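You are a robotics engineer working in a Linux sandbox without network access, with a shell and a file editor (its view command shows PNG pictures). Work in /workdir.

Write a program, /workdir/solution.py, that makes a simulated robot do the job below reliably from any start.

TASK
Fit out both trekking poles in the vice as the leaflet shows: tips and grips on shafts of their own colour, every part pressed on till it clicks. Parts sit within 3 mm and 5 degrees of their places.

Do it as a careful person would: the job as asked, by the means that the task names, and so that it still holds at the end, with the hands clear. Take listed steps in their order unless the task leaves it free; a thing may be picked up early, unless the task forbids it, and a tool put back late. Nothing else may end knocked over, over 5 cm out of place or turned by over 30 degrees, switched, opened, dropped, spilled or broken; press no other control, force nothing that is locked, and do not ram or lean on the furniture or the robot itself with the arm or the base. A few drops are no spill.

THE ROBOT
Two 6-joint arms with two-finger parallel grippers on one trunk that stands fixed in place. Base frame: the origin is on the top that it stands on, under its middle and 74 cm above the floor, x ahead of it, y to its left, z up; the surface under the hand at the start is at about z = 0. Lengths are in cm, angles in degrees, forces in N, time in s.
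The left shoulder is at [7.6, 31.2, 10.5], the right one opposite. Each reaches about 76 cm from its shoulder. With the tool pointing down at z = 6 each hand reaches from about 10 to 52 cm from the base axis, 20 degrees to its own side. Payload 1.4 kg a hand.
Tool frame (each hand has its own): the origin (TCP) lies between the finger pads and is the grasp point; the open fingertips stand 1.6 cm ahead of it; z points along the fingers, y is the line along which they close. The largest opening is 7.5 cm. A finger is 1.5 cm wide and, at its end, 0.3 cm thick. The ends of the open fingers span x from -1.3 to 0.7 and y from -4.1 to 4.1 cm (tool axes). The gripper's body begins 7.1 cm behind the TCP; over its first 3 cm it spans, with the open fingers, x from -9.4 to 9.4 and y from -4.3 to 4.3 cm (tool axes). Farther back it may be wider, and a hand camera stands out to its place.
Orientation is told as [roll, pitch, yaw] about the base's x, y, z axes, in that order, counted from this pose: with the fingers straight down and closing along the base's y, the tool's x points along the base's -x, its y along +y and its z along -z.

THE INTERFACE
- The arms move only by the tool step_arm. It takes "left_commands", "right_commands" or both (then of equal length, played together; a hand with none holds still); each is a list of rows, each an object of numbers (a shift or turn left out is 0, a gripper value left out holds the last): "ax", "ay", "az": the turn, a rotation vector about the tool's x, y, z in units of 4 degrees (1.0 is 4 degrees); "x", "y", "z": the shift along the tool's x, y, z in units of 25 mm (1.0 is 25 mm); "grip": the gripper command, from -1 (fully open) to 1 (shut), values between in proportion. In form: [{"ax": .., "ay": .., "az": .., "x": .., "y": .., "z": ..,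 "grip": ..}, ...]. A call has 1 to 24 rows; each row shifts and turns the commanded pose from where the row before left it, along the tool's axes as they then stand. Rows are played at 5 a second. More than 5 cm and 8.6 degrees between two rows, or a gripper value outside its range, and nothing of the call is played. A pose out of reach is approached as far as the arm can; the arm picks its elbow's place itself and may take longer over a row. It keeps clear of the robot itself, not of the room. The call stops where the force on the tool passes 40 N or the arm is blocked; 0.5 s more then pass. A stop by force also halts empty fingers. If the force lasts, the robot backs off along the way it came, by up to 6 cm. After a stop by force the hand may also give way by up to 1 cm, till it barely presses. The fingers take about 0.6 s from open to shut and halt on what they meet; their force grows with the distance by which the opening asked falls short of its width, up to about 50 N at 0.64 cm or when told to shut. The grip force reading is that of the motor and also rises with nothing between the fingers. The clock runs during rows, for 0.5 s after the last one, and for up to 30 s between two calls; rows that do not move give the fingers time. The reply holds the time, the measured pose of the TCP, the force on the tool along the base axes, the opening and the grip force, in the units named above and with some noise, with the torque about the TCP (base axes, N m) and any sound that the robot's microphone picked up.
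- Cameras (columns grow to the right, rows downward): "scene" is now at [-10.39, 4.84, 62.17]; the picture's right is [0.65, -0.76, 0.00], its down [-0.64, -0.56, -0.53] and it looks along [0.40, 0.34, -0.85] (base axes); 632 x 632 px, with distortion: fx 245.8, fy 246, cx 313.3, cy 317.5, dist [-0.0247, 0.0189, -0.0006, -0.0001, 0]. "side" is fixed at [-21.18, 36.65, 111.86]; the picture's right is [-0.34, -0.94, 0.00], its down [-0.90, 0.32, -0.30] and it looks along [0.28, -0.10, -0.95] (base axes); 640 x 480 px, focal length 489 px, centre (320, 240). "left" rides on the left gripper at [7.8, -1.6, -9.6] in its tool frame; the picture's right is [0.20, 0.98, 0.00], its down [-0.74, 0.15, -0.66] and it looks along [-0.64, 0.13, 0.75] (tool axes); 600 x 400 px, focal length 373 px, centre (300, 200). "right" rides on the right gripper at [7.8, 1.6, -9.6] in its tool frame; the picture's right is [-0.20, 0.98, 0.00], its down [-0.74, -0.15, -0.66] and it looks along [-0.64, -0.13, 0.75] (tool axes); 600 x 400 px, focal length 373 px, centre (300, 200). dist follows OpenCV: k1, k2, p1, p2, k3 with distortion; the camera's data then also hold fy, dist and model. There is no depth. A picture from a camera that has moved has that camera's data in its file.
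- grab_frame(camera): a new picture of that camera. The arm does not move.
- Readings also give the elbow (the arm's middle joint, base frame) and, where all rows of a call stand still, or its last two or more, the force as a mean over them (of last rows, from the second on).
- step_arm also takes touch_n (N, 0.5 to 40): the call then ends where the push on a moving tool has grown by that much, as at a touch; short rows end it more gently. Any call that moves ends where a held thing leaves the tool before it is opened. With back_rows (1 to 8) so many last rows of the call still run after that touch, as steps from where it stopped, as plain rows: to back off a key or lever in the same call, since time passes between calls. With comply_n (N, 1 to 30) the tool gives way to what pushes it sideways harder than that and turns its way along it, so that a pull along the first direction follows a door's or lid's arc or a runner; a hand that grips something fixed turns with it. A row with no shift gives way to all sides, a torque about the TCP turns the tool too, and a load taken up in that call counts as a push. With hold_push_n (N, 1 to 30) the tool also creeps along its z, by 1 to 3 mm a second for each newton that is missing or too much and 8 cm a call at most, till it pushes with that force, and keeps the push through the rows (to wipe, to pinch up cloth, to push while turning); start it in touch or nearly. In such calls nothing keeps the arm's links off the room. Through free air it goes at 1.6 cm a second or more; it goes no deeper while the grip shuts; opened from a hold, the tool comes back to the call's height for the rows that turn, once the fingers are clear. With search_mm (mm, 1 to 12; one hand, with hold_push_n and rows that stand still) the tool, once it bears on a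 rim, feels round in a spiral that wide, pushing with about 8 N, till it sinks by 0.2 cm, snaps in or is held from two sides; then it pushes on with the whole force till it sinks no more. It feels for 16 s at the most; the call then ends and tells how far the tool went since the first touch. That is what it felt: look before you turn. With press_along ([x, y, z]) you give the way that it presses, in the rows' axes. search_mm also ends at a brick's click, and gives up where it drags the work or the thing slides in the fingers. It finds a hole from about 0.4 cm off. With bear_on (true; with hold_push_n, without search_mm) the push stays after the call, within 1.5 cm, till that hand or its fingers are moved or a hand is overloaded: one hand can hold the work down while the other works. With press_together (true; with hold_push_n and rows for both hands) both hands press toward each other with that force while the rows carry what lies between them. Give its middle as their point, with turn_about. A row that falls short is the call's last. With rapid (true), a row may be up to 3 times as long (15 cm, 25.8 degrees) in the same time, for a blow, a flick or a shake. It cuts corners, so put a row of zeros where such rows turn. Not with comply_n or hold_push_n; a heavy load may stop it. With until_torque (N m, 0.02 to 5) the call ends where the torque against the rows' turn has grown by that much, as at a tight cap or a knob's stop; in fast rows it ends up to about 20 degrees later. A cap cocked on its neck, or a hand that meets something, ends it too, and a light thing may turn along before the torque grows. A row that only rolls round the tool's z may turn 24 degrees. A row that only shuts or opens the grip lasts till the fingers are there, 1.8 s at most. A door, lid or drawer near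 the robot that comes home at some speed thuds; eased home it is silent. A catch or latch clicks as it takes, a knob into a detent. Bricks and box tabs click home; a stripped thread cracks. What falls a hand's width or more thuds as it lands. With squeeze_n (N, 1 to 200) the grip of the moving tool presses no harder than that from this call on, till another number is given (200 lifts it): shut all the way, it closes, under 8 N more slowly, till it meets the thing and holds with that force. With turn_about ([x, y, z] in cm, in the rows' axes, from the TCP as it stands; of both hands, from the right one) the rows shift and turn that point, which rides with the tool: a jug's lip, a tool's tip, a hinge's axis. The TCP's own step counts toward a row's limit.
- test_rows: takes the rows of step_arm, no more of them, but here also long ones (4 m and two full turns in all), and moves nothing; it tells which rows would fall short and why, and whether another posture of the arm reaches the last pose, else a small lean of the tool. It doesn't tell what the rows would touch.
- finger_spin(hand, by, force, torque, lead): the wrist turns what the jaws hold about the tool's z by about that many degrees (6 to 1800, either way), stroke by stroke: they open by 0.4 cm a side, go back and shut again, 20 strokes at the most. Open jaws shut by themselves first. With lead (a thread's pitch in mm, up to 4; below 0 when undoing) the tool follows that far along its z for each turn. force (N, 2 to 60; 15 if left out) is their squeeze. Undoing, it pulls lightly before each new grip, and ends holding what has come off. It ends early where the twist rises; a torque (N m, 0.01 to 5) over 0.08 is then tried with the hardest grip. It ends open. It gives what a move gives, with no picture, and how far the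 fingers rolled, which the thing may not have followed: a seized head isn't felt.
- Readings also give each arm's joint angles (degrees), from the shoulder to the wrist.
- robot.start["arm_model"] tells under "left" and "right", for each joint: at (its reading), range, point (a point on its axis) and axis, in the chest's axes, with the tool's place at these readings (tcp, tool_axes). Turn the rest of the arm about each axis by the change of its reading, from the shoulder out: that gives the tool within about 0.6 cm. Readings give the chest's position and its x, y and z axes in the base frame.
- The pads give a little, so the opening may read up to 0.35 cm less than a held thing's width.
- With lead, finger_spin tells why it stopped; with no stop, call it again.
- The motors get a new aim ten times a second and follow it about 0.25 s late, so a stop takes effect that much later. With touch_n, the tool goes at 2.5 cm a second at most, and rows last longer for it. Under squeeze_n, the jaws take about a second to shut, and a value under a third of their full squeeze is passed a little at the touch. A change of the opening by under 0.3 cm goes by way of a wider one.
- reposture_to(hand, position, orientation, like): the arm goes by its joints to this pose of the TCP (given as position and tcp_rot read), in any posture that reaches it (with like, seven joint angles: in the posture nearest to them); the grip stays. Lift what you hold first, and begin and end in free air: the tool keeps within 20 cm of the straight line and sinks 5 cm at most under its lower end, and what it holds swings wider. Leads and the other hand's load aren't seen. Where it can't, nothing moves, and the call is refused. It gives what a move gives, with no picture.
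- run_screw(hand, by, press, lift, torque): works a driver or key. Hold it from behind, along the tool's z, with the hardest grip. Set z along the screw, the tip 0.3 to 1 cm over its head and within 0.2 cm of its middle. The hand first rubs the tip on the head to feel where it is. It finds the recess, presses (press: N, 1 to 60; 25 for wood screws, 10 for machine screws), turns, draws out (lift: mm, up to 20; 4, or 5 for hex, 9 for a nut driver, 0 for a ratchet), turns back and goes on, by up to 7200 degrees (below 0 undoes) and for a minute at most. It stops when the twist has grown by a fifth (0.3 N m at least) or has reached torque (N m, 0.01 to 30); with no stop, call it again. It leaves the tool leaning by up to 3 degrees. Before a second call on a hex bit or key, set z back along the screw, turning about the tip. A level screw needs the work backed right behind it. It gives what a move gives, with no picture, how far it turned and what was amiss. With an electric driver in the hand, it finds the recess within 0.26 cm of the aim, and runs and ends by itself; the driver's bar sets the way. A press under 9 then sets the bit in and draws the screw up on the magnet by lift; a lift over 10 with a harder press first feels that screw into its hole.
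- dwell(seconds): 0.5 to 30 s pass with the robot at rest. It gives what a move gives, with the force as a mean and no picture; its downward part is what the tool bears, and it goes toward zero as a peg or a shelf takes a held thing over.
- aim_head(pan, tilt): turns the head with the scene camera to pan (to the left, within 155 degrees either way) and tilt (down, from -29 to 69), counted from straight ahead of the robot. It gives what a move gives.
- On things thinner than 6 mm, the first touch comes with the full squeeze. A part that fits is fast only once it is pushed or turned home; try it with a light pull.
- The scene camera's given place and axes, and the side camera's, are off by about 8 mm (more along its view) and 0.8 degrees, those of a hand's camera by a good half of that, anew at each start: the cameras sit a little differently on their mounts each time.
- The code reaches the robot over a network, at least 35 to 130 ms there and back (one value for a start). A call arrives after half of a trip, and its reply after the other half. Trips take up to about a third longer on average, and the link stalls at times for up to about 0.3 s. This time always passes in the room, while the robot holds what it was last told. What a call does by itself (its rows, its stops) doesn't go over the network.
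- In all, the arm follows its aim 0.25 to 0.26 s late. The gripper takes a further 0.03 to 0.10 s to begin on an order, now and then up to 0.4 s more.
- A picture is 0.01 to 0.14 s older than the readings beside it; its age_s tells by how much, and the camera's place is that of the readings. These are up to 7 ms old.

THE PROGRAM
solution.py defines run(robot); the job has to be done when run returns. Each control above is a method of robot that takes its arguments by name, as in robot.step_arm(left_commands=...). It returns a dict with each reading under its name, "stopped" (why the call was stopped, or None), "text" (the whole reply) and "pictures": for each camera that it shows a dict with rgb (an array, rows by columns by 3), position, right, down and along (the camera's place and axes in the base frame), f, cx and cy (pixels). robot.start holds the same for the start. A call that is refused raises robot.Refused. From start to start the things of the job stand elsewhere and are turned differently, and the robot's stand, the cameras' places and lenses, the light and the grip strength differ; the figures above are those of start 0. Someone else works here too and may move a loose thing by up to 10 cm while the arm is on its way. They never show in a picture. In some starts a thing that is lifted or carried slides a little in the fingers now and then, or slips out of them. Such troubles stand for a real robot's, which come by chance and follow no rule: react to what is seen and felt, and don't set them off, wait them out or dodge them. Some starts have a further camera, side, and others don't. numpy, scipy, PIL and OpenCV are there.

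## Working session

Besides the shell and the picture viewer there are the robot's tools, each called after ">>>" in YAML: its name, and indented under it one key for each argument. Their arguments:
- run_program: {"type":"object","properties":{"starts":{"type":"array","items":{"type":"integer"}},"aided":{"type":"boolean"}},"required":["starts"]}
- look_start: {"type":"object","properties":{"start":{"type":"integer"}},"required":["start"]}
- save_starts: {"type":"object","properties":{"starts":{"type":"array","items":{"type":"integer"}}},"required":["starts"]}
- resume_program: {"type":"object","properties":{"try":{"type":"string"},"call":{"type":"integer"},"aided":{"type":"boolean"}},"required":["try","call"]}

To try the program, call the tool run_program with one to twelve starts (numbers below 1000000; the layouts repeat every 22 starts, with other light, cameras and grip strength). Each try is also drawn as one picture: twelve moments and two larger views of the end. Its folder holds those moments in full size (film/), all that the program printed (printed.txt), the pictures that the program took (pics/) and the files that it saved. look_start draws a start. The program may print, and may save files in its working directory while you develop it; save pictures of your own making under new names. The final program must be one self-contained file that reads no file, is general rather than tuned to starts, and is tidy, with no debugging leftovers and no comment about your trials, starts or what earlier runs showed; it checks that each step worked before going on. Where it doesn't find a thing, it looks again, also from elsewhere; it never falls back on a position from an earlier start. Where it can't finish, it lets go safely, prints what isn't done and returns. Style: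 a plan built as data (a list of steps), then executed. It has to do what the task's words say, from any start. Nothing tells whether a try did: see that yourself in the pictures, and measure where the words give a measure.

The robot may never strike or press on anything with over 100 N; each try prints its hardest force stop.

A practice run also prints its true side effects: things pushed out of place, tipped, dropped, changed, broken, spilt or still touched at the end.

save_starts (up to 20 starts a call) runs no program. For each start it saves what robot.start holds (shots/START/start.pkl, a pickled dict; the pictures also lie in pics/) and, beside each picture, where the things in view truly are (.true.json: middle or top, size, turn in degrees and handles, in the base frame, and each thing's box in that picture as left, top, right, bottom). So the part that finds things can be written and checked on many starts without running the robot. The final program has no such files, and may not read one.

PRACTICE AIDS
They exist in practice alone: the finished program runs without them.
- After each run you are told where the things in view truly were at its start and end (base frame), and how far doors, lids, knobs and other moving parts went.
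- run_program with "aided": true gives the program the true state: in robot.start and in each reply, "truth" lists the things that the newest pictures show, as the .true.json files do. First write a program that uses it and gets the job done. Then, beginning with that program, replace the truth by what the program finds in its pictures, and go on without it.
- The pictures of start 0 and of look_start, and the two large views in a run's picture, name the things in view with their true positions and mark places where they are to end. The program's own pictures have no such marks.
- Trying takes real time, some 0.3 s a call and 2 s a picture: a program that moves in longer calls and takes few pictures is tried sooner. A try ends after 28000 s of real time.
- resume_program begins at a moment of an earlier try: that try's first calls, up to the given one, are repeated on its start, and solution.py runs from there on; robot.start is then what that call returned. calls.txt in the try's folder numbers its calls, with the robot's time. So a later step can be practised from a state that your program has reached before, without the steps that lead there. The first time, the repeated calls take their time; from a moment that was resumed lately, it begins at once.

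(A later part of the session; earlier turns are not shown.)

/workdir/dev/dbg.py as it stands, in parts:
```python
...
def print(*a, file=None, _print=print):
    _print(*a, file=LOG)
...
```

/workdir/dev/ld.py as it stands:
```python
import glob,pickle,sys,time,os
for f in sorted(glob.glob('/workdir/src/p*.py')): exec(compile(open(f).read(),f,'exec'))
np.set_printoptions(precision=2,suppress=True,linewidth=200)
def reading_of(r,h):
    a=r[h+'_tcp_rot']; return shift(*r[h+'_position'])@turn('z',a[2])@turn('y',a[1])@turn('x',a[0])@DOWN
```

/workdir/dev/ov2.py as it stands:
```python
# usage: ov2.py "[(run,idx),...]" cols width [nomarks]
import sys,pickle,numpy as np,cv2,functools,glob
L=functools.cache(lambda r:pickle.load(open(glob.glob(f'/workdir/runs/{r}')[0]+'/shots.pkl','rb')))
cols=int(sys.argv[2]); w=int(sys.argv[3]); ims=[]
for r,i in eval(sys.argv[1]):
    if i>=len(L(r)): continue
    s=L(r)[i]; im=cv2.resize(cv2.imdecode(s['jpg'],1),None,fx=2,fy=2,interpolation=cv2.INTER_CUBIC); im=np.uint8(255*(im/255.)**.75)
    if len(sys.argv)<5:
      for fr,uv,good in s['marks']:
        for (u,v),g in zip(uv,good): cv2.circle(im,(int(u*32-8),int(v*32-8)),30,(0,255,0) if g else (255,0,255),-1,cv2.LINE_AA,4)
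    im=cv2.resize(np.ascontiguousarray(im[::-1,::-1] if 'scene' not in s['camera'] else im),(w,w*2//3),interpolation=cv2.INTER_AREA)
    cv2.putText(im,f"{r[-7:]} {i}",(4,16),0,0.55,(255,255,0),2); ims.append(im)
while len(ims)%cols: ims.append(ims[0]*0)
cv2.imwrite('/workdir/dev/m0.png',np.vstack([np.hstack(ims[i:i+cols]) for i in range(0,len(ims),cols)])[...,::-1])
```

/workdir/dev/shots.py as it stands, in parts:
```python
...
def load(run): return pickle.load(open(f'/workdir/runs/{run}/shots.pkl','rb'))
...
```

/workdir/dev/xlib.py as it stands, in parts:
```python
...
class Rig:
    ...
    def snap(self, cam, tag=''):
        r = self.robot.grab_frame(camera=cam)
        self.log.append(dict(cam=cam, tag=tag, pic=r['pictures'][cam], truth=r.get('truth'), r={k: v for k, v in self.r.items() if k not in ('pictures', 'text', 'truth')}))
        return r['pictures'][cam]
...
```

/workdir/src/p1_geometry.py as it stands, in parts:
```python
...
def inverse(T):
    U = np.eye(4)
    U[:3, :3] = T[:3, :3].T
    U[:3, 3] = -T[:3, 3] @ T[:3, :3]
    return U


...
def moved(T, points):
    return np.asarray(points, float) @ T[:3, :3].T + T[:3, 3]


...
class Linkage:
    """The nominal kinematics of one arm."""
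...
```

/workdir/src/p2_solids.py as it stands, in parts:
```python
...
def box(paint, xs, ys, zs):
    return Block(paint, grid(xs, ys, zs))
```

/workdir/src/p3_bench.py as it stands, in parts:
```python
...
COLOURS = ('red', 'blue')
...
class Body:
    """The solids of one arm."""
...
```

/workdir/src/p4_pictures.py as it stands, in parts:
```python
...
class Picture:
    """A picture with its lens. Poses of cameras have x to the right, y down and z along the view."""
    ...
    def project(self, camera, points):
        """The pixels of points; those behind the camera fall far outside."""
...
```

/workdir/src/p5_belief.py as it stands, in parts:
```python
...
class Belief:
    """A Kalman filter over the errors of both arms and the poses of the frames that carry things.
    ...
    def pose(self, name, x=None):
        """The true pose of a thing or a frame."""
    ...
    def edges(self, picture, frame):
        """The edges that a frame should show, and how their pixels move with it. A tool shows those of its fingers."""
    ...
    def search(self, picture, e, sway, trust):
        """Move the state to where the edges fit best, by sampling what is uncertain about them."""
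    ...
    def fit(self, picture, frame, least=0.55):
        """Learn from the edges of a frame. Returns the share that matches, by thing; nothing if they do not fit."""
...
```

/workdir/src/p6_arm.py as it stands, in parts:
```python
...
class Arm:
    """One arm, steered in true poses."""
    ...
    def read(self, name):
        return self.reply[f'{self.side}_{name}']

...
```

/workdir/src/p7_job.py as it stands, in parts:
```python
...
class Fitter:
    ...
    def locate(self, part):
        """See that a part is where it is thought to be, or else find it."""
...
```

View /workdir/start0/pics/000_scene.png

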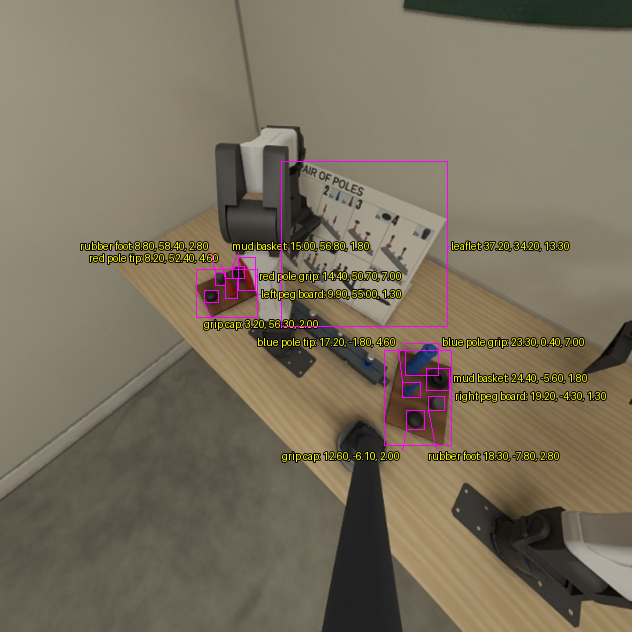

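```bash
cd /workdir && export OMP_NUM_THREADS=1 && grep -nE "pic(4[6-9]|5[0-9])|lose|seek|take red foot|MOVED|TROUBLE" runs/014_start15/log.txt | head -60 && python3 dev/ov2.py "[('014_start15',i) for i in (50,51,52,53,54,55,56,59,61)]" 3 600 nomarks
```

```text
265:    pic46 part  [-0.01 -0.01  0.    0.33 -0.28 -0.  ] ok 0.80 n=97 
266:    pic46 vice  [-0.05 -0.04 -0.   -0.09  0.    0.15] ok 0.96 n=384 
268:    pic47 part  [0. 0. 0. 0. 0. 0.] FAILED 0.81 n=97 
269:    pic47 part  [ 0.01 -0.01 -0.01  0.4   0.03 -0.  ] ok 0.79 n=97 
270:    pic47 part  [-0.02 -0.01  0.02  0.33 -0.2   0.  ] ok 0.81 n=98 
271:    pic47 part  [-0.03 -0.01  0.03  0.29 -0.31 -0.  ] ok 0.84 n=97 
272:    pic47 vice  [-0.02  0.01  0.02 -0.01 -0.02  0.07] ok 0.97 n=363 
274:    pic48 part  [0. 0. 0. 0. 0. 0.] FAILED 0.79 n=97 
275:    pic48 part  [ 0.01 -0.01 -0.02  0.22  0.17 -0.  ] ok 0.80 n=98 
276:    pic48 part  [ 0.04 -0.   -0.05  0.24  0.54 -0.  ] ok 0.80 n=98 
277:    pic48 part  [ 0.03 -0.   -0.04  0.25  0.47  0.  ] ok 0.80 n=98 
278:    pic48 vice  [ 0.07  0.01 -0.01  0.05 -0.09 -0.06] ok 0.93 n=388 
285:    pic49 vice  [ 0.05 -0.06 -0.09  0.2  -0.1  -0.08] ok 0.92 n=466 
286:take red foot
295:    pic50 red   [ 0.09 -0.25  0.05 -0.13  0.01  0.  ] ok 0.84 n=219 {'red foot': 0.1}
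302:    pic51 red   [ 0.03 -0.07  0.01 -0.21  0.1   0.05] ok 0.67 n=278 {'red foot': 0.0}
304:    pic52 red   [-0.07  0.03  0.01 -0.03  0.06  0.18] ok 0.63 n=301 {'red foot': 0.0}
305:lose red foot
306:TROUBLE in take it is not where it should be
307:TROUBLE in take it is not where it should be
311:take red foot
312:seek red foot
321:    pic53 vice  [ 0. -0.  0.  0. -0.  0.] FAILED 1.00 n=13 
322:    pic53 red   [ 0.01  0.03 -0.02 -0.05  0.01  0.15] ok 0.84 n=221 
323:    pic53 blue  [0. 0. 0. 0. 0. 0.] FAILED 0.00 n=0 
324:    pic54 evidence
331:    pic55 vice  [ 0.06  0.08 -0.02  0.02 -0.05 -0.07] ok 0.97 n=187 
332:    pic55 red   [-0.03  0.1   0.    0.06 -0.01 -0.18] ok 1.00 n=113 
333:    pic55 blue  [-0. -0.  0.  0.  0. -0.] FAILED 0.00 n=0 
334:    pic56 evidence
336:    pic56 part  [-0. -0.  0. -0. -0. -0.] FAILED 0.70 n=23 
337:    pic56 part  [0. 0. 0. 0. 0. 0.] FAILED 0.62 n=26 
338:    pic56 part  [ 0.29 -0.23  0.01 -1.11  2.28  0.02] ok 0.60 n=42 
339:    pic56 part  [-0.61 -0.52 -0.08  0.46 -3.16  0.09] ok 0.70 n=46 
347:    pic57 part  [ 0. -0.  0. -0. -0. -0.] FAILED 0.20 n=90 
349:TROUBLE in take the arm was stopped: stopped in row 3 (left hand): the force on the tool passed its limit at 45 N (the readings are from after the stop); the commanded pose is now the measured one
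350:TROUBLE in take the arm was stopped: stopped in row 3 (left hand): the force on the tool passed its limit at 45 N (the readings are from after the stop); the commanded pose is now the measured one
354:take red foot
358:    pic58 part  [ 0. -0.  0.  0.  0. -0.] FAILED 0.61 n=44 
359:lose red foot
360:seek red foot
366:    pic59 vice  [-0.21  0.02 -0.01  0.02 -0.08 -0.02] ok 0.97 n=235 
367:    pic59 red   [-0.04 -0.02 -0.02  0.01  0.04 -0.25] ok 0.98 n=176 
368:    pic59 blue  [0. 0. 0. 0. 0. 0.] FAILED 0.00 n=0 
386:TROUBLE in choose no hand can get at it
387:TROUBLE in take no hand can get at it
388:TROUBLE in take no hand can get at it
392:take red foot
397:lose red foot
398:seek red foot
429:TROUBLE in choose no hand can get at it
430:TROUBLE in take no hand can get at it
431:TROUBLE in take no hand can get at it
435:take red foot
446:TROUBLE in choose no hand can get at it
447:TROUBLE in take no hand can get at it
448:TROUBLE in take no hand can get at it
452:take red foot
463:TROUBLE in choose no hand can get at it
464:TROUBLE in take no hand can get at it
```

View /workdir/dev/m0.png

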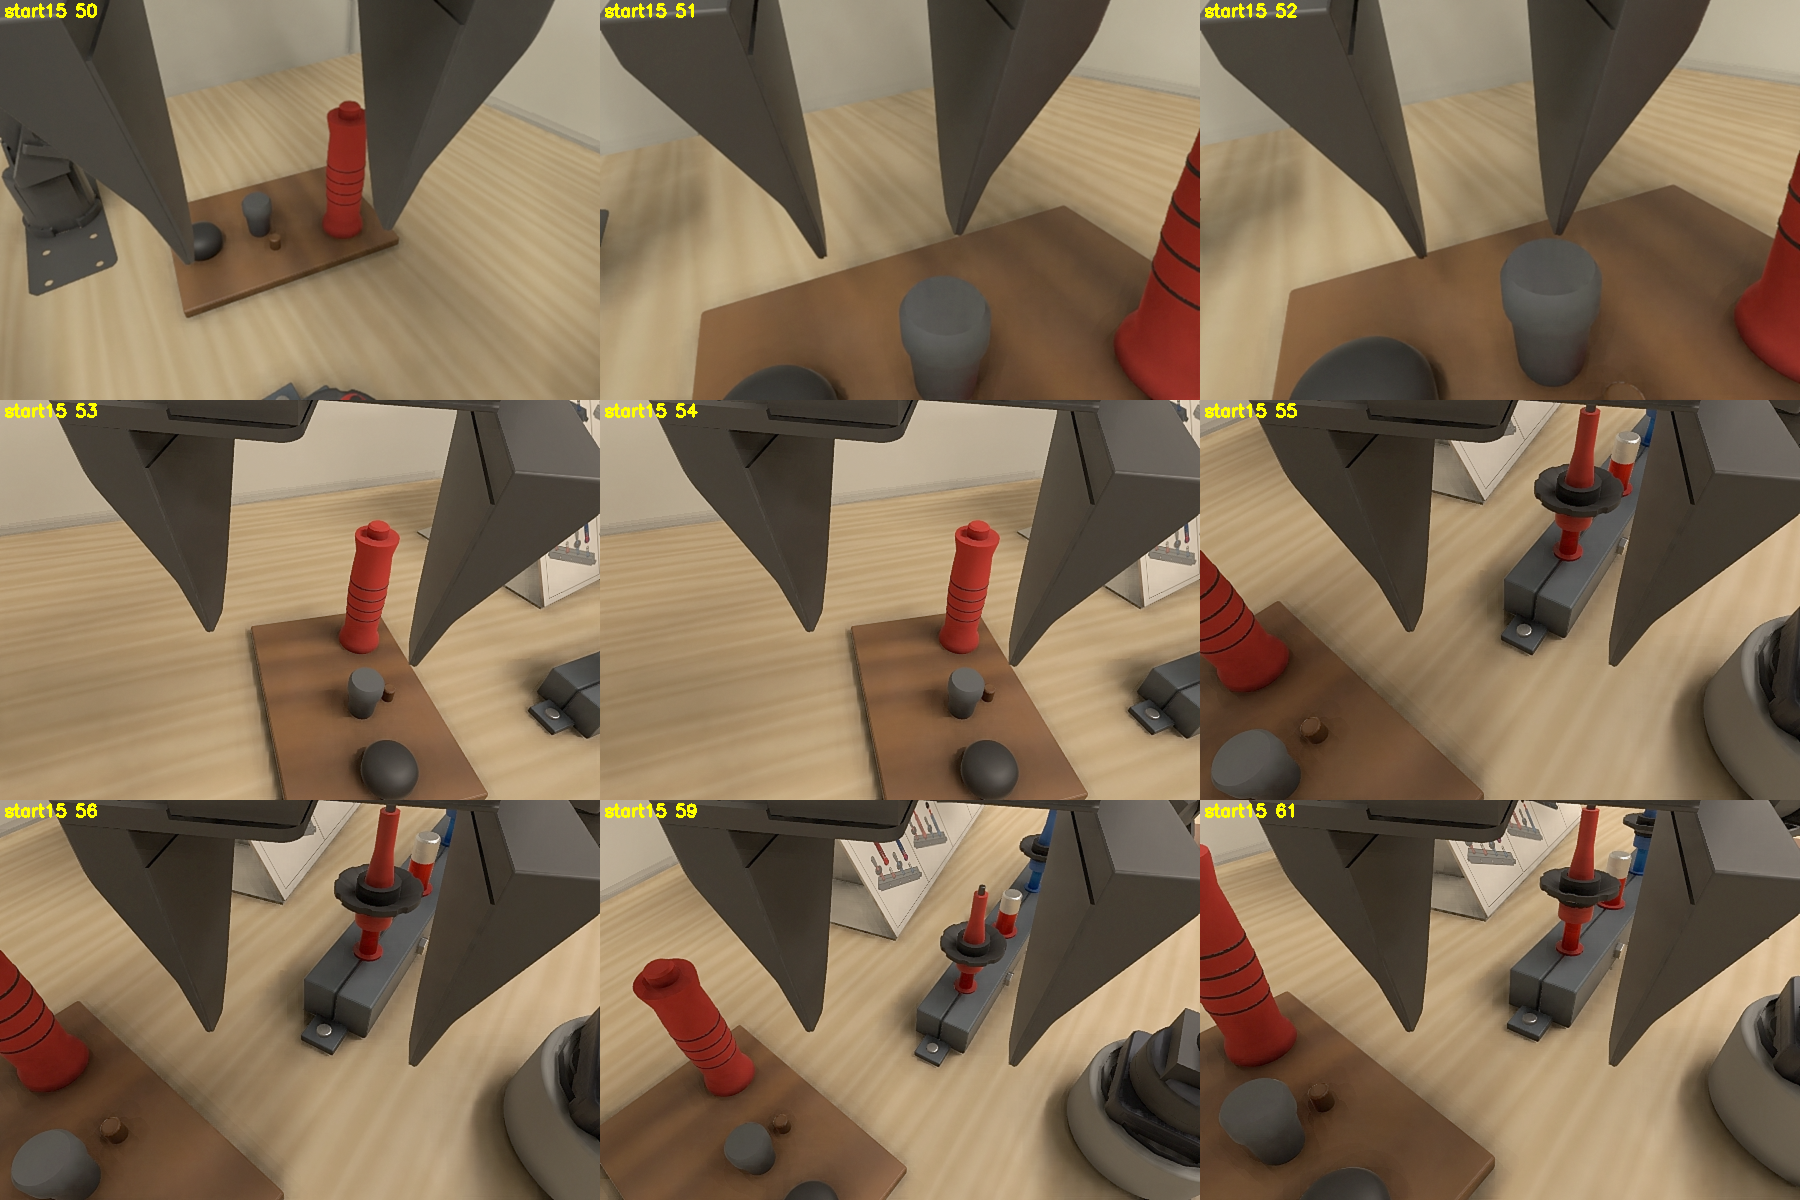

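```bash
cd /workdir && export OMP_NUM_THREADS=1 && python3 - <<'E'
import pickle,numpy as np
S=pickle.load(open('runs/014_start15/shots.pkl','rb'))
for i,s in enumerate(S[:53]):
    f=[t['centre'] for t in s['truth'] or () if 'foot' in t['name'] and t['centre'][1]>0]
    if f: print(i,s['camera'],f, np.round(s['frames']['left'][:3,3],1) if 'frames' in s else '')
print(S[50]['truth'][0].keys()); print([t['name'] for t in S[55]['truth']])
E
sed -n 286,296p runs/014_start15/log.txt | cut -c1-200; grep -h MOVED runs/*/log.txt | head; cat runs/014_start15/printed.txt | tail -20
```

```text
0 left camera [[21.5, 19.9, 2.8]] [15.  -3.4 13. ]
1 left camera [[21.5, 19.9, 2.8]] [15.  -3.4 13. ]
2 left camera [[21.5, 19.9, 2.8]] [15.  -3.4 13. ]
3 left camera [[21.5, 19.9, 2.8]] [15.8 -2.9 12.8]
4 left camera [[21.5, 19.9, 2.8]] [17.5 20.3 16.9]
5 left camera [[21.5, 19.9, 2.8]] [22.4 13.8  6.8]
6 left camera [[21.5, 19.9, 2.8]] [22.7 13.6  5.1]
7 left camera [[21.5, 19.9, 2.8]] [22.7 13.8  4.9]
8 left camera [[21.5, 19.9, 2.8]] [22.7 13.8  4. ]
9 left camera [[21.5, 19.9, 2.8]] [22.5 13.8  6.9]
10 left camera [[21.5, 19.9, 2.8]] [16.5 -3.4 12. ]
11 left camera [[21.5, 19.9, 2.8]] [16.5 -3.4 10.9]
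12 left camera [[21.5, 19.9, 2.8]] [16.6 -3.4 10.8]
13 left camera [[21.5, 19.9, 2.8]] [16.4 -3.4  9.2]
14 right camera [[21.5, 19.9, 2.8]] [23.5 37.1 21.5]
15 right camera [[21.5, 19.9, 2.8]] [23.5 37.1 21.5]
16 right camera [[21.5, 19.9, 2.8]] [23.5 37.1 21.5]
17 right camera [[21.5, 19.9, 2.8]] [23.2 37.2 21.5]
18 right camera [[21.5, 19.9, 2.8]] [23.2 37.1 21.5]
19 right camera [[21.5, 19.9, 2.8]] [23.3 37.2 21.5]
20 right camera [[21.5, 19.9, 2.8]] [23.3 37.2 21.5]
21 right camera [[21.5, 19.9, 2.8]] [23.3 37.2 21.5]
22 right camera [[21.5, 19.9, 2.8]] [23.3 37.2 21.5]
23 right camera [[21.5, 19.9, 2.8]] [23.3 37.2 21.5]
24 right camera [[21.5, 19.9, 2.8]] [23.2 37.2 21.5]
25 right camera [[21.5, 19.9, 2.8]] [23.2 37.2 21.5]
26 right camera [[21.5, 19.9, 2.8]] [23.2 37.2 21.5]
27 right camera [[21.5, 19.9, 2.8]] [23.2 37.2 21.5]
28 left camera [[21.5, 19.9, 2.8]] [18.3 22.5 17.2]
29 left camera [[21.4, 16.4, 2.8]] [28.3 18.9  5.3]
30 left camera [[21.4, 16.4, 2.8]] [28.2 18.7  4.2]
31 left camera [[21.4, 16.4, 2.8]] [28.2 18.5  3.3]
32 left camera [[21.4, 16.4, 2.8]] [28.2 18.5  3.1]
33 left camera [[21.4, 16.4, 2.8]] [28.2 18.6  5.7]
34 left camera [[21.4, 16.4, 2.8]] [16.1 -3.2 16.5]
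35 left camera [[21.4, 16.4, 2.8]] [16.  -3.3 15.4]
36 left camera [[21.4, 16.4, 2.8]] [16.1 -3.3 15.3]
37 left camera [[21.4, 16.4, 2.8]] [16.2 -3.6 12.1]
38 left camera [[21.4, 16.4, 2.8]] [16.1 -3.4 11.8]
39 left camera [[21.4, 16.4, 2.8]] [16.3 -3.6 11.8]
40 left camera [[21.4, 16.4, 2.8]] [16.2 -3.5 10.2]
41 right camera [[21.4, 16.4, 2.8]] [25.  32.8 21.9]
42 right camera [[21.4, 16.4, 2.8]] [25.  32.8 21.9]
43 right camera [[21.4, 16.4, 2.8]] [25.  32.8 21.9]
44 right camera [[21.4, 16.4, 2.8]] [25.  32.8 21.9]
45 right camera [[21.4, 16.4, 2.8]] [25.  32.8 21.9]
46 right camera [[21.4, 16.4, 2.8]] [25.  32.8 21.9]
47 right camera [[21.4, 16.4, 2.8]] [25.1 32.8 21.9]
48 right camera [[21.4, 16.4, 2.8]] [25.  32.8 21.9]
49 right camera [[21.4, 16.4, 2.8]] [25.  32.8 21.9]
50 right camera [[21.4, 16.4, 2.8]] [25.  32.9 21.9]
51 right camera [[21.4, 16.4, 2.8]] [25.  32.9 21.9]
52 right camera [[21.4, 16.4, 2.8]] [25.  32.8 21.9]
dict_keys(['name', 'centre', 'size', 'yaw', 'tilt', 'foot_top_z'])
['red pole tip', 'mud basket', 'rubber foot', 'red pole grip', 'grip cap', 'blue pole tip', 'mud basket', 'rubber foot', 'blue pole grip', 'grip cap', 'left peg board', 'leaflet', 'right peg board']
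take red foot
route [10.36 13.   13.   13.    7.21]
route [10.36 17.79]
choose red foot right aim 0 lean 20 hold 3.1 twist -0
measure red 17
route [10.36 17.25 17.25]
route [10.36 17.25 17.25]
  #191 t=346 R 10 rows   [ 11.53 -12.87  17.3 ] F [ 0.9 -0.7 -0.2] w 6.36 0.1 
  #192 t=349 R 9 rows   [16.19  1.05 17.43] F [-0.9 -2.5 -1.2] w 6.36 0.0 
    pic50 red   [ 0.09 -0.25  0.05 -0.13  0.01  0.  ] ok 0.84 n=219 {'red foot': 0.1}
route [17.43 10.    7.1 ]
```

```bash
cd /workdir && export OMP_NUM_THREADS=1 && cp -r src dev/src_v3 && cat > dev/rp.py <<'E'
# offline replay of logged snapshots
exec(open('/workdir/dev/ld.py').read())
@functools.cache
def shots(run): return pickle.load(open(glob.glob(f'/workdir/runs/{run}')[0]+'/shots.pkl','rb'))
def restore(snap):
    B=Belief(); B.x=snap['x'].copy(); B.P=snap['P'].astype(float); B.rests=dict(snap['rests'])
    for n,(f,at) in snap['things'].items():
        if n in B.things: B.things[n].frame,B.things[n].at=f,at
    for s,(q,o) in snap['arms'].items():
        a=Arm.__new__(Arm); a.side,a.belief,a.linkage=s,B,Linkage(s); a.body=Body(a.linkage.sign); a.q,a.opening,a.resting=q.copy(),o,q.copy()
        a.mount=B.rests[f'{s} camera'][1]; a.load=None; B.arms[s]=a
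    return B
def picture_of(s):
    name=s['camera'].split()[0]
    return Picture({'pictures':{name:dict(s['shot'],rgb=cv2.imdecode(s['jpg'],1))}},name)
def load(run,i):
    s=shots(run)[i]; return restore(s['before']),picture_of(s),s
def canvas(s,k=2):
    im=cv2.resize(cv2.imdecode(s['jpg'],1),None,fx=k,fy=k,interpolation=cv2.INTER_CUBIC); return np.uint8(255*(im/255.)**.75)
def dots(im,uv,c,k=2,r=1.3):
    for u,v in uv:
        if abs(u)<2000 and abs(v)<2000: cv2.circle(im,(int(u*16*k-8),int(v*16*k-8)),int(r*16),c,-1,cv2.LINE_AA,4)
def sheet(ims,cols,path='/workdir/dev/m0.png'):
    ims=list(ims)
    while len(ims)%cols: ims.append(ims[0]*0)
    cv2.imwrite(path,np.vstack([np.hstack(ims[i:i+cols]) for i in range(0,len(ims),cols)])[...,::-1])
E
cat > dev/t_tab.py <<'E'
exec(open('/workdir/dev/rp.py').read())
ims=[]
for i in (55,59,61,53):
    B,p,s=load('014_start15',i)
    for f in ('vice','red'): B.fit(p,f)
    cam=B.pose(p.camera); im=canvas(s,5)
    tab=box('vice',(-1.2,1.2),(17.95,20.35),(0,.5)); V=B.pose('vice')
    pts,_=tab.edges(moved(inverse(V),cam[:3,3]),0.08); uv=p.project(cam,moved(V,pts)); dots(im,uv,(0,255,0),5)
    c=(uv.mean(0)*5).astype(int); im=cv2.copyMakeBorder(im,250,250,250,250,0); ims.append(im[c[1]+50:c[1]+450,c[0]+50:c[0]+450][::-1,::-1])
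sheet(ims,4)
E
python3 dev/t_tab.py; grep -hoE "pic[0-9]+ (red|blue) .*\{.*\}" runs/01[34]*/log.txt | grep -oE "(ok|FAILED) .*" | awk '{print}' | sort | uniq -c | sort -k3 | head -60
```

```text
      1 ok 0.62 n=262 {'red foot': 0.0}
      1 ok 0.63 n=271 {'red foot': 0.0}
      1 ok 0.63 n=301 {'red foot': 0.0}
      1 ok 0.63 n=372 {'red foot': 0.0}
      1 ok 0.64 n=253 {'red foot': 0.0}
      1 ok 0.64 n=381 {'red foot': 0.0}
      1 ok 0.66 n=378 {'red foot': 0.0}
      1 ok 0.67 n=233 {'red foot': 0.0}
      1 ok 0.67 n=278 {'red foot': 0.0}
      1 ok 0.71 n=350 {'red foot': 0.0}
      1 ok 0.82 n=269 {'red cap': 0.3}
      1 ok 0.84 n=219 {'red foot': 0.1}
      1 ok 0.84 n=373 {'red cap': 0.0}
      1 ok 0.88 n=290 {'red cap': 0.3}
      1 ok 0.88 n=416 {'blue cap': 0.4}
      1 ok 0.90 n=250 {'red cap': 0.0}
      1 ok 0.90 n=486 {'red cap': 0.4}
      1 ok 0.90 n=542 {'red basket': 0.2}
      1 ok 0.91 n=389 {'red basket': 0.3}
      1 ok 0.92 n=367 {'blue cap': 0.0}
      1 ok 0.96 n=302 {'red cap': 0.1}
      1 ok 0.98 n=306 {'red cap': 0.3}
      1 ok 0.98 n=310 {'red cap': 0.3}
```

View /workdir/dev/m0.png

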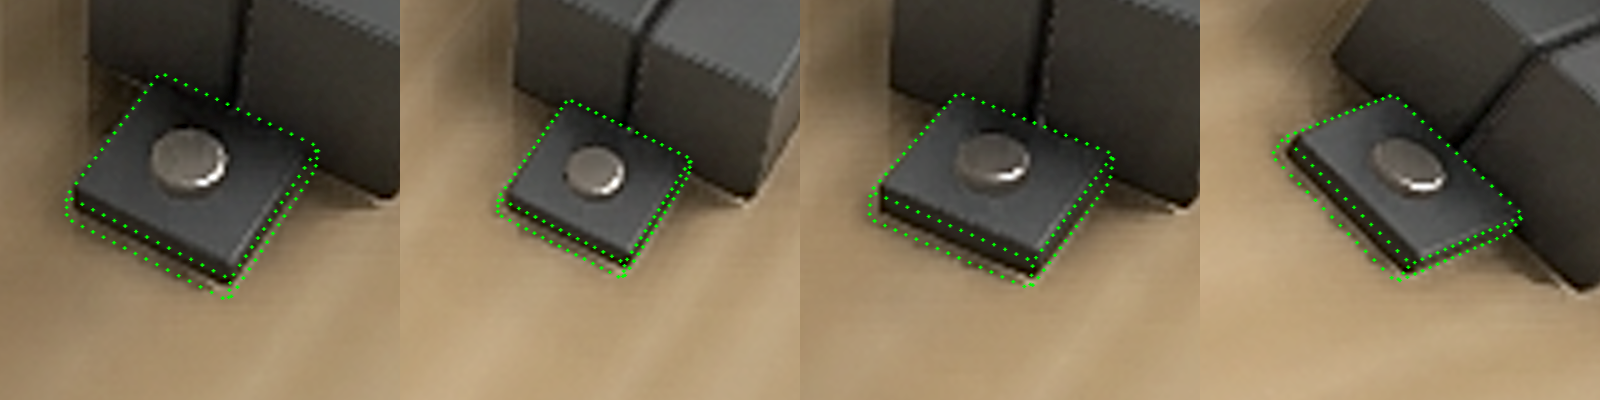

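```bash
cd /workdir && export OMP_NUM_THREADS=1 && cat > dev/t_share.py <<'E'
exec(open('/workdir/dev/rp.py').read())
out=[];ims=[]
for run in ('014_start15','014_start20','014_start10','014_start9'):
    for i,s in enumerate(shots(run)):
        for fr in {m[0] for m in s['marks']}&set(COLOURS):
            B,p,_=load(run,i)
            if 'part' in [m[0] for m in s['marks']]: B.fit(p,'part')
            if not B.fit(p,fr): continue
            e=B.edges(p,fr); off,q=p.locate(e,2); good=(q>.3)&(abs(off)<1.8)
            for n in set(e['name']):
                k=e['name']==n
                if 'board' in n: continue
                out.append((good[k].mean(),k.sum(),run,i,str(n)))
out.sort()
for o in out[:32]: print('%.2f'%o[0],*o[1:])
print(len(out))
E
python3 dev/t_share.py
```

```text
0.00 3 014_start10 22 red cap
0.00 91 014_start15 51 red foot
0.00 91 014_start20 46 red foot
0.00 96 014_start15 31 red foot
0.00 98 014_start20 47 red foot
0.00 100 014_start15 52 red foot
0.00 100 014_start20 48 red foot
0.01 100 014_start15 32 red foot
0.01 88 014_start15 30 red foot
0.02 83 014_start15 29 red foot
0.03 80 014_start15 33 red foot
0.08 38 014_start15 50 red foot
0.33 3 014_start10 61 red cap
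0.33 9 014_start9 28 red cap
0.43 14 014_start15 7 red basket
0.53 19 014_start9 73 red cap
0.57 102 014_start9 40 blue basket
0.58 137 014_start15 44 blue basket
0.59 22 014_start15 8 red basket
0.60 99 014_start20 35 blue basket
0.60 102 014_start9 39 blue basket
0.61 96 014_start20 37 blue basket
0.63 97 014_start9 38 blue basket
0.64 96 014_start9 41 blue basket
0.64 11 014_start10 25 red cap
0.64 140 014_start20 25 red basket
0.65 20 014_start9 72 red cap
0.65 89 014_start20 36 blue basket
0.66 97 014_start9 37 blue basket
0.67 12 014_start9 27 red cap
0.67 132 014_start20 24 red basket
0.68 76 014_start9 40 blue grip
508
```

```bash
cd /workdir && export OMP_NUM_THREADS=1 && grep -vE '^  #|^route|refused' runs/014_start20/log.txt | sed -E 's/ +/ /g; s/array//g' | awk '/take red foot/{f=1} f' | head -42 | cut -c1-170; python3 - <<'E'
import pickle,numpy as np
S=pickle.load(open('runs/014_start20/shots.pkl','rb'))
for i,s in enumerate(S[43:58]):
    print(43+i,[(t['centre'],t['tilt']) for t in s['truth'] or () if 'foot' in t['name']])
E
python3 dev/ov2.py "[('014_start20',i) for i in (45,46,47,48,49,51)]" 3 500 nomarks
```

```text
take red foot
choose red foot right aim 0 lean 10 hold 3.1 twist -7
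measure red 17
 pic45 red [ 0.05 -0.1 -0.02 -0.14 -0.05 -0.24] ok 0.98 n=254 
choose red foot right aim 0 lean 10 hold 3.1 twist -7
 pic46 red [ 0. -0.03 -0.01 -0.01 0.02 -0.07] ok 0.64 n=253 {'red foot': 0.0}
 pic47 red [ 0. 0.01 0.01 0.04 -0.01 0.03] ok 0.62 n=262 {'red foot': 0.0}
 pic48 red [-0.02 -0. 0.04 0.03 0. 0.03] ok 0.63 n=271 {'red foot': 0.0}
lose red foot
TROUBLE in take it is not where it should be
TROUBLE in take it is not where it should be
red foot: it is not where it should be
recover red foot
take red foot
seek red foot
examine red foot 17
 pic49 vice [0. 0. 0. 0. 0. 0.] FAILED 0.00 n=0 
 pic49 red [ 0.03 -0.03 -0.02 -0.07 -0.03 -0.18] ok 1.00 n=227 
 pic49 blue [-0. -0. 0. 0. -0. 0.] FAILED 0.00 n=0 
 pic50 evidence
patches [([27.4 , 7.22, 1. ]), ([16.02, 5.72, 2.91])]
examine red foot 9.61
 pic51 vice [0. 0. 0. 0. 0. 0.] FAILED 0.00 n=0 
 pic51 red [-0.09 -0.01 -0.01 0.06 -0.03 0.09] ok 0.98 n=306 
 pic51 blue [ 0. -0. 0. 0. 0. -0.] FAILED 0.00 n=0 
 pic52 evidence
patches [([27.35, 7.64, 1. ]), ([16.32, 5.49, 2.93])]
 pic52 part [ 0.94 0.95 0.82 -4.79 2.45 1.99] ok 0.85 n=54 
 pic52 part [-0.03 -0.17 0.15 -0.57 0.85 0.04] ok 0.98 n=51 
 pic52 part [0. 0. 0. 0. 0. 0.] FAILED 0.40 n=55 
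 pic52 part [-0. -0. 0. -0. -0. 0.] FAILED 0.33 n=43 
 BELIEF red foot [26.1 5.68 2.84] foot 1.03 tilt 1.0 TRUE ([26.7, 5.9, 2.8], 0, [1.0, 4.6])
choose red foot left aim 0 lean 40 hold 2.8 twist -14
 pic53 left [0. 0. 0. 0. 0. 0.] FAILED 0.08 n=77 
 pic54 left [0. 0. 0. 0. 0. 0.] FAILED 0.09 n=90 
 pic55 left [0. 0. 0. 0. 0. 0.] FAILED 0.06 n=69 
measure vice 13
 pic56 vice [-2.68 -1.75 1.08 -4.69 0.49 3.27] ok 0.92 n=475 
 pic57 part [-0.24 0.05 0.03 0.78 -0.29 -0.12] ok 0.97 n=91 
 pic58 part [-0.13 -0.08 0.09 -0.11 -0.18 4.34] ok 0.95 n=97 
 pic59 part [-0.02 0.01 0.03 -0.11 -0.13 -0.27] ok 0.94 n=96 
 pic60 part [-0.02 0.01 -0.01 0.14 0.47 -0. ] ok 0.90 n=67 
43 [([22.5, 9.3, 2.8], 0), ([1.7, -59.8, 2.8], 0)]
44 [([22.5, 9.3, 2.8], 0), ([1.7, -59.8, 2.8], 0)]
45 [([22.5, 9.3, 2.8], 0), ([1.7, -59.8, 2.8], 0)]
46 [([26.7, 5.9, 2.8], 0), ([1.7, -59.8, 2.8], 0)]
47 [([26.7, 5.9, 2.8], 0), ([1.7, -59.8, 2.8], 0)]
48 [([26.7, 5.9, 2.8], 0), ([1.7, -59.8, 2.8], 0)]
49 [([26.7, 5.9, 2.8], 0), ([1.7, -59.8, 2.8], 0)]
50 [([26.7, 5.9, 2.8], 0), ([1.7, -59.8, 2.8], 0)]
51 [([26.7, 5.9, 2.8], 0), ([1.7, -59.8, 2.8], 0)]
52 [([26.7, 5.9, 2.8], 0), ([1.7, -59.8, 2.8], 0)]
53 [([26.7, 5.9, 2.8], 0), ([1.7, -59.8, 2.8], 0)]
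54 [([26.7, 5.9, 2.8], 0), ([1.7, -59.8, 2.8], 0)]
55 [([26.7, 5.9, 2.8], 0), ([1.7, -59.8, 2.8], 0)]
56 [([26.7, 5.9, 2.8], 0), ([1.7, -59.8, 2.8], 0)]
57 [([26.7, 5.9, 2.8], 0), ([1.7, -59.8, 2.8], 0)]
```

View /workdir/dev/m0.png

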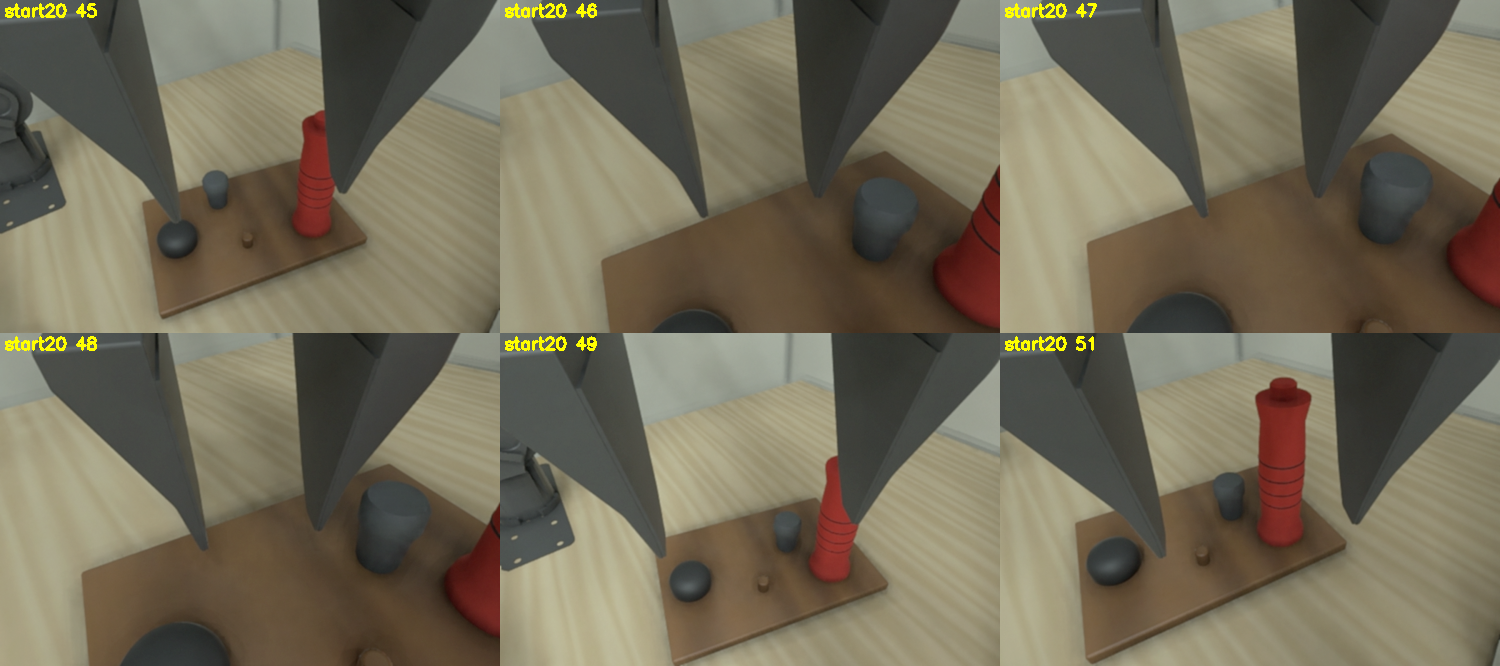

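```bash
cd /workdir && export OMP_NUM_THREADS=1 && grep -hE "pic[0-9]+ (left|right) " runs/01[34]*/log.txt | grep -oE "(ok|FAILED) .*" | awk '{print $1,$2,$3}' | sort | awk 'NR<=14 || NR%10==0' | tr '\n' ';'; python3 dev/ov2.py "[('014_start20',i) for i in (53,54,55,0,1,2)]" 3 600
```

```text
FAILED 0.06 n=69;FAILED 0.08 n=77;FAILED 0.09 n=90;ok 0.76 n=94;ok 0.79 n=107;ok 0.79 n=110;ok 0.79 n=92;ok 0.80 n=95;ok 0.82 n=98;ok 0.82 n=98;ok 0.82 n=99;ok 0.83 n=99;ok 0.83 n=99;ok 0.84 n=93;ok 0.88 n=93;ok 0.93 n=105;ok 0.96 n=101;ok 0.96 n=91;ok 0.98 n=104;
```

View /workdir/dev/m0.png

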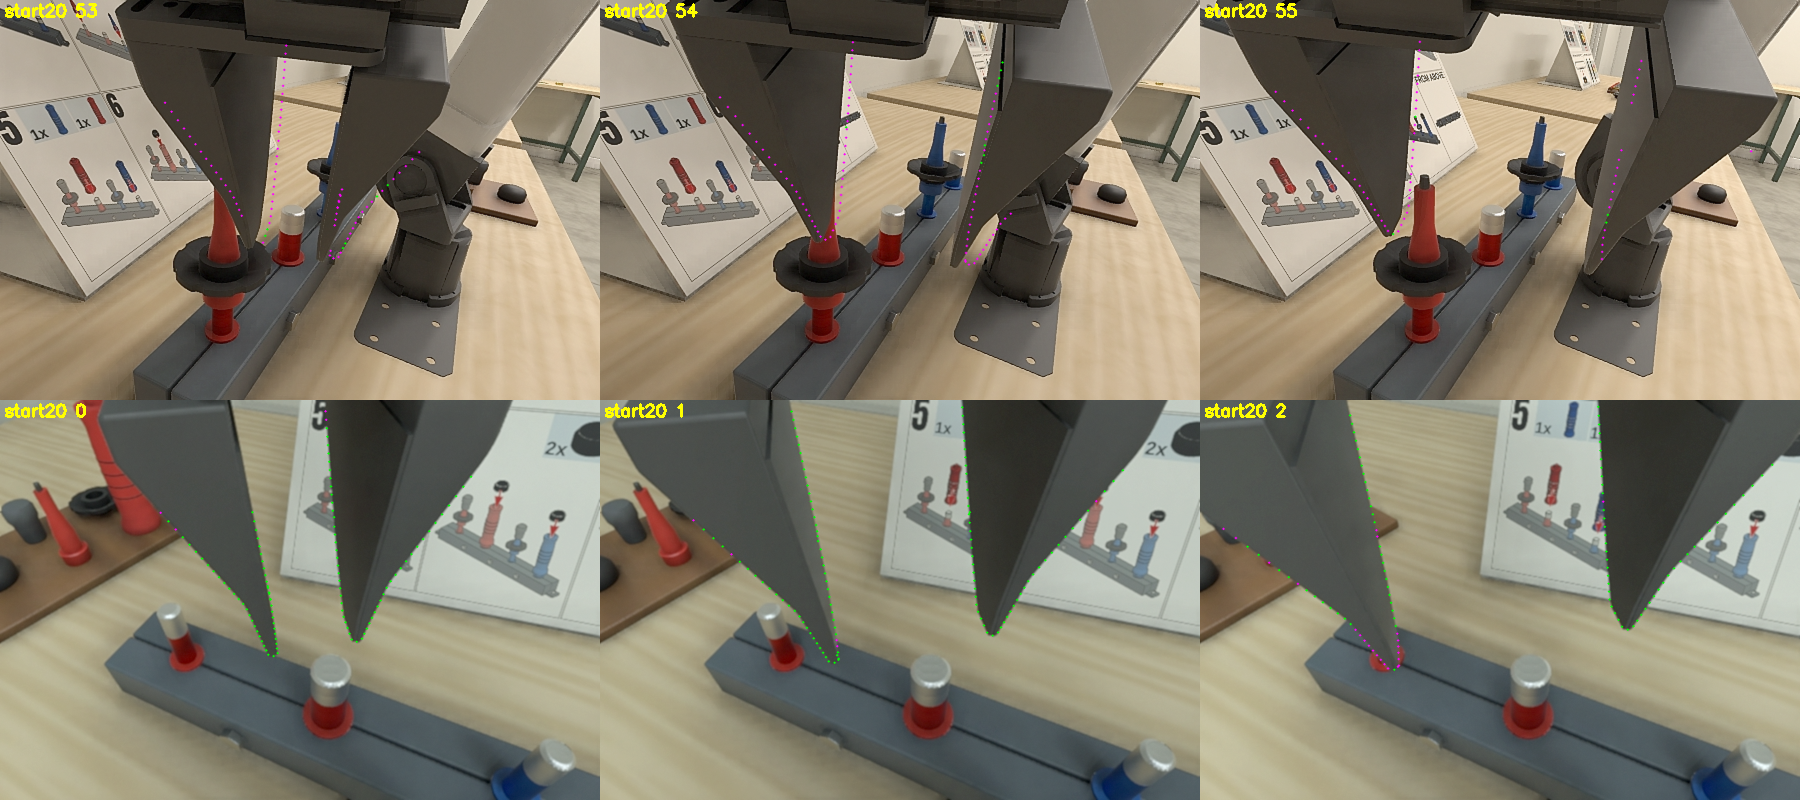

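```bash
cd /workdir && export OMP_NUM_THREADS=1 && cat > dev/t_f.py <<'E'
exec(open('/workdir/dev/rp.py').read())
for run,i,side in (('014_start20',53,'left'),('014_start20',54,'left'),('014_start20',55,'left'),('014_start15',0,'left')):
  for first in (0,1):
    res=[]
    for seed in range(4):
        B,p,s=load(run,i); B.random=np.random.default_rng(seed)
        if first: v=B.fit(p,'vice')
        m=B.fit(p,side); res.append((round(np.mean([*m.values()] or [0]),2),B.x[B.SLOTS[side+' camera']][:3]))
    print(run,i,first,*res)
print()
for r in sorted(glob.glob('runs/01[34]*')):
    S=shots(os.path.basename(r))
    if 'before' in S[-1]: x=S[-1]['before']['x']; print(r,x[12:15],x[18:21], [(s['camera'],s['shot']['f']) for s in S if s['camera'][0]=='l'][:1])
E
python3 dev/t_f.py; grep -hE "pic(0|1|2) (left|right) " runs/013*/log.txt | awk 'NR%3==1'
```

```text
014_start20 53 0 (np.float64(0.0), array([0., 0., 0.])) (np.float64(0.0), array([0., 0., 0.])) (np.float64(0.0), array([0., 0., 0.])) (np.float64(0.0), array([0., 0., 0.]))
014_start20 53 1 (np.float64(0.0), array([-0.06, -0.16, -0.21])) (np.float64(0.0), array([-0.06, -0.16, -0.21])) (np.float64(0.0), array([-0.06, -0.16, -0.21])) (np.float64(0.0), array([-0.06, -0.16, -0.21]))
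014_start20 54 0 (np.float64(0.0), array([0., 0., 0.])) (np.float64(0.0), array([0., 0., 0.])) (np.float64(0.0), array([0., 0., 0.])) (np.float64(0.0), array([0., 0., 0.]))
014_start20 54 1 (np.float64(0.0), array([-0.06, -0.14, -0.17])) (np.float64(0.0), array([-0.06, -0.14, -0.17])) (np.float64(0.0), array([-0.06, -0.14, -0.17])) (np.float64(0.0), array([-0.06, -0.14, -0.17]))
014_start20 55 0 (np.float64(0.0), array([0., 0., 0.])) (np.float64(0.0), array([0., 0., 0.])) (np.float64(0.0), array([0., 0., 0.])) (np.float64(0.0), array([0., 0., 0.]))
014_start20 55 1 (np.float64(0.0), array([-0.05, -0.16, -0.21])) (np.float64(0.0), array([-0.05, -0.16, -0.21])) (np.float64(0.0), array([-0.05, -0.16, -0.21])) (np.float64(0.0), array([-0.05, -0.16, -0.21]))
014_start15 0 0 (np.float64(0.96), array([ 0.73,  0.18, -0.6 ])) (np.float64(0.96), array([ 0.74,  0.18, -0.6 ])) (np.float64(0.96), array([ 0.73,  0.18, -0.6 ])) (np.float64(0.96), array([ 0.73,  0.18, -0.6 ]))
014_start15 0 1 (np.float64(0.96), array([ 0.72,  0.18, -0.58])) (np.float64(0.96), array([ 0.72,  0.18, -0.58])) (np.float64(0.96), array([ 0.72,  0.18, -0.58])) (np.float64(0.96), array([ 0.72,  0.18, -0.58]))

runs/013_start10 [-0.02  0.05  0.57] [0. 0. 0.] [('left camera', 373.3)]
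runs/013_start11 [-0.   -0.1   0.99] [0. 0. 0.] [('left camera', 373.3)]
runs/013_start13 [0.24 0.03 0.29] [-0. -0. -0.] [('left camera', 373.3)]
runs/013_start15 [ 0.63  0.2  -0.42] [-0.26 -0.44  1.13] [('left camera', 373.3)]
runs/013_start16 [ 0.87  0.21 -0.7 ] [-0.18  0.04  0.7 ] [('left camera', 373.3)]
runs/013_start17 [ 0.16 -0.4  -0.29] [ 0.01  0.47 -0.18] [('left camera', 373.3)]
runs/013_start18 [-0.09  0.47 -0.38] [0.6  0.03 0.59] [('left camera', 373.3)]
    pic0 left  [ 0.    0.12  0.53 -0.09  0.05 -0.1 ] ok 0.98 n=101 
    pic0 left  [ 0.04 -0.09  0.96 -0.26  0.15  0.27] ok 0.99 n=95 
    pic0 left  [ 0.19  0.    0.24 -0.06 -0.01  0.08] ok 0.96 n=91 
    pic0 left  [ 0.59  0.21 -0.41 -0.41  0.09 -0.04] ok 0.90 n=105 
    pic0 left  [ 0.69  0.22 -0.54  0.    0.02 -0.26] ok 0.76 n=94 
    pic0 left  [-0.   -0.4  -0.14  0.12  0.04  0.17] ok 0.84 n=93 
    pic0 left  [-0.08  0.48 -0.46  0.05 -0.1  -0.31] ok 0.93 n=94 
    pic0 left  [-0.49 -0.11 -0.06  0.14 -0.06 -0.01] ok 0.97 n=92 
    pic0 left  [-0.23  0.18  0.69  0.33  0.   -0.02] ok 0.87 n=102 
    pic0 left  [-0.44 -0.2   0.61  0.12 -0.09  0.17] ok 0.82 n=98 
    pic0 left  [ 0.09  0.41 -0.05 -0.1  -0.04 -0.33] ok 0.94 n=101 Traceback (most recent call last):
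  File "/workdir/dev/t_f.py", line 13, in <module>
    if 'before' in S[-1]: x=S[-1]['before']['x']; print(r,x[12:15],x[18:21], [(s['camera'],s['shot']['f']) for s in S if s['camera'][0]=='l'][:1])
                   ~^^^^
IndexError: list index out of range
```

```bash
cd /workdir && export OMP_NUM_THREADS=1 && cat > dev/t_f.py <<'E'
exec(open('/workdir/dev/rp.py').read())
ims=[]
for run,i,side in (('014_start20',53,'left'),('014_start20',54,'left'),('014_start20',55,'left')):
    B,p,s=load(run,i); B.fit(p,'vice'); im=canvas(s,1); sl=B.SLOTS['left camera']; print(B.arms['left'].opening)
    sway=B.sway(p,side)
    for st,c in ((0,(255,0,0)),(1,(255,255,0))):
        e=B.edges(p,side); B.search(p,e,sway,0.3**st); e=B.edges(p,side); dots(im,e['uv'],c,1); off,q=p.locate(e,6); print(B.x[sl][:3],np.degrees(B.x[sl][3:]),len(q),(q>.3).mean())
    ims.append(im[::-1,::-1])
    B,p,s=load(run,i); B.fit(p,'vice'); print(B.fit(p,side,0.2),B.x[sl][:3],np.degrees(B.x[sl][3:]))
sheet(ims,3)
E
python3 dev/t_f.py
```

```text
2.47Traceback (most recent call last):
  File "/workdir/dev/t_f.py", line 7, in <module>
    e=B.edges(p,side); B.search(p,e,sway,0.3**st); e=B.edges(p,side); dots(im,e['uv'],c,1); off,q=p.locate(e,6); print(B.x[sl][:3],np.degrees(B.x[sl][3:]),len(q),(q>.3).mean())
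                                                                                                  ~~~~~~~~^^^^^
  File "/workdir/src/p4_pictures.py", line 129, in locate
    rgb = (sample(self.rgb, at + aside) + sample(self.rgb, at - aside)) / 2
           ~~~~~~^^^^^^^^^^^^^^^^^^^^^^
  File "/workdir/src/p4_pictures.py", line 16, in sample
    where = (uv - 0.5).astype(np.float32).reshape(len(uv), -1, 2)
ValueError: cannot reshape array of size 0 into shape (0,newaxis,2)
```

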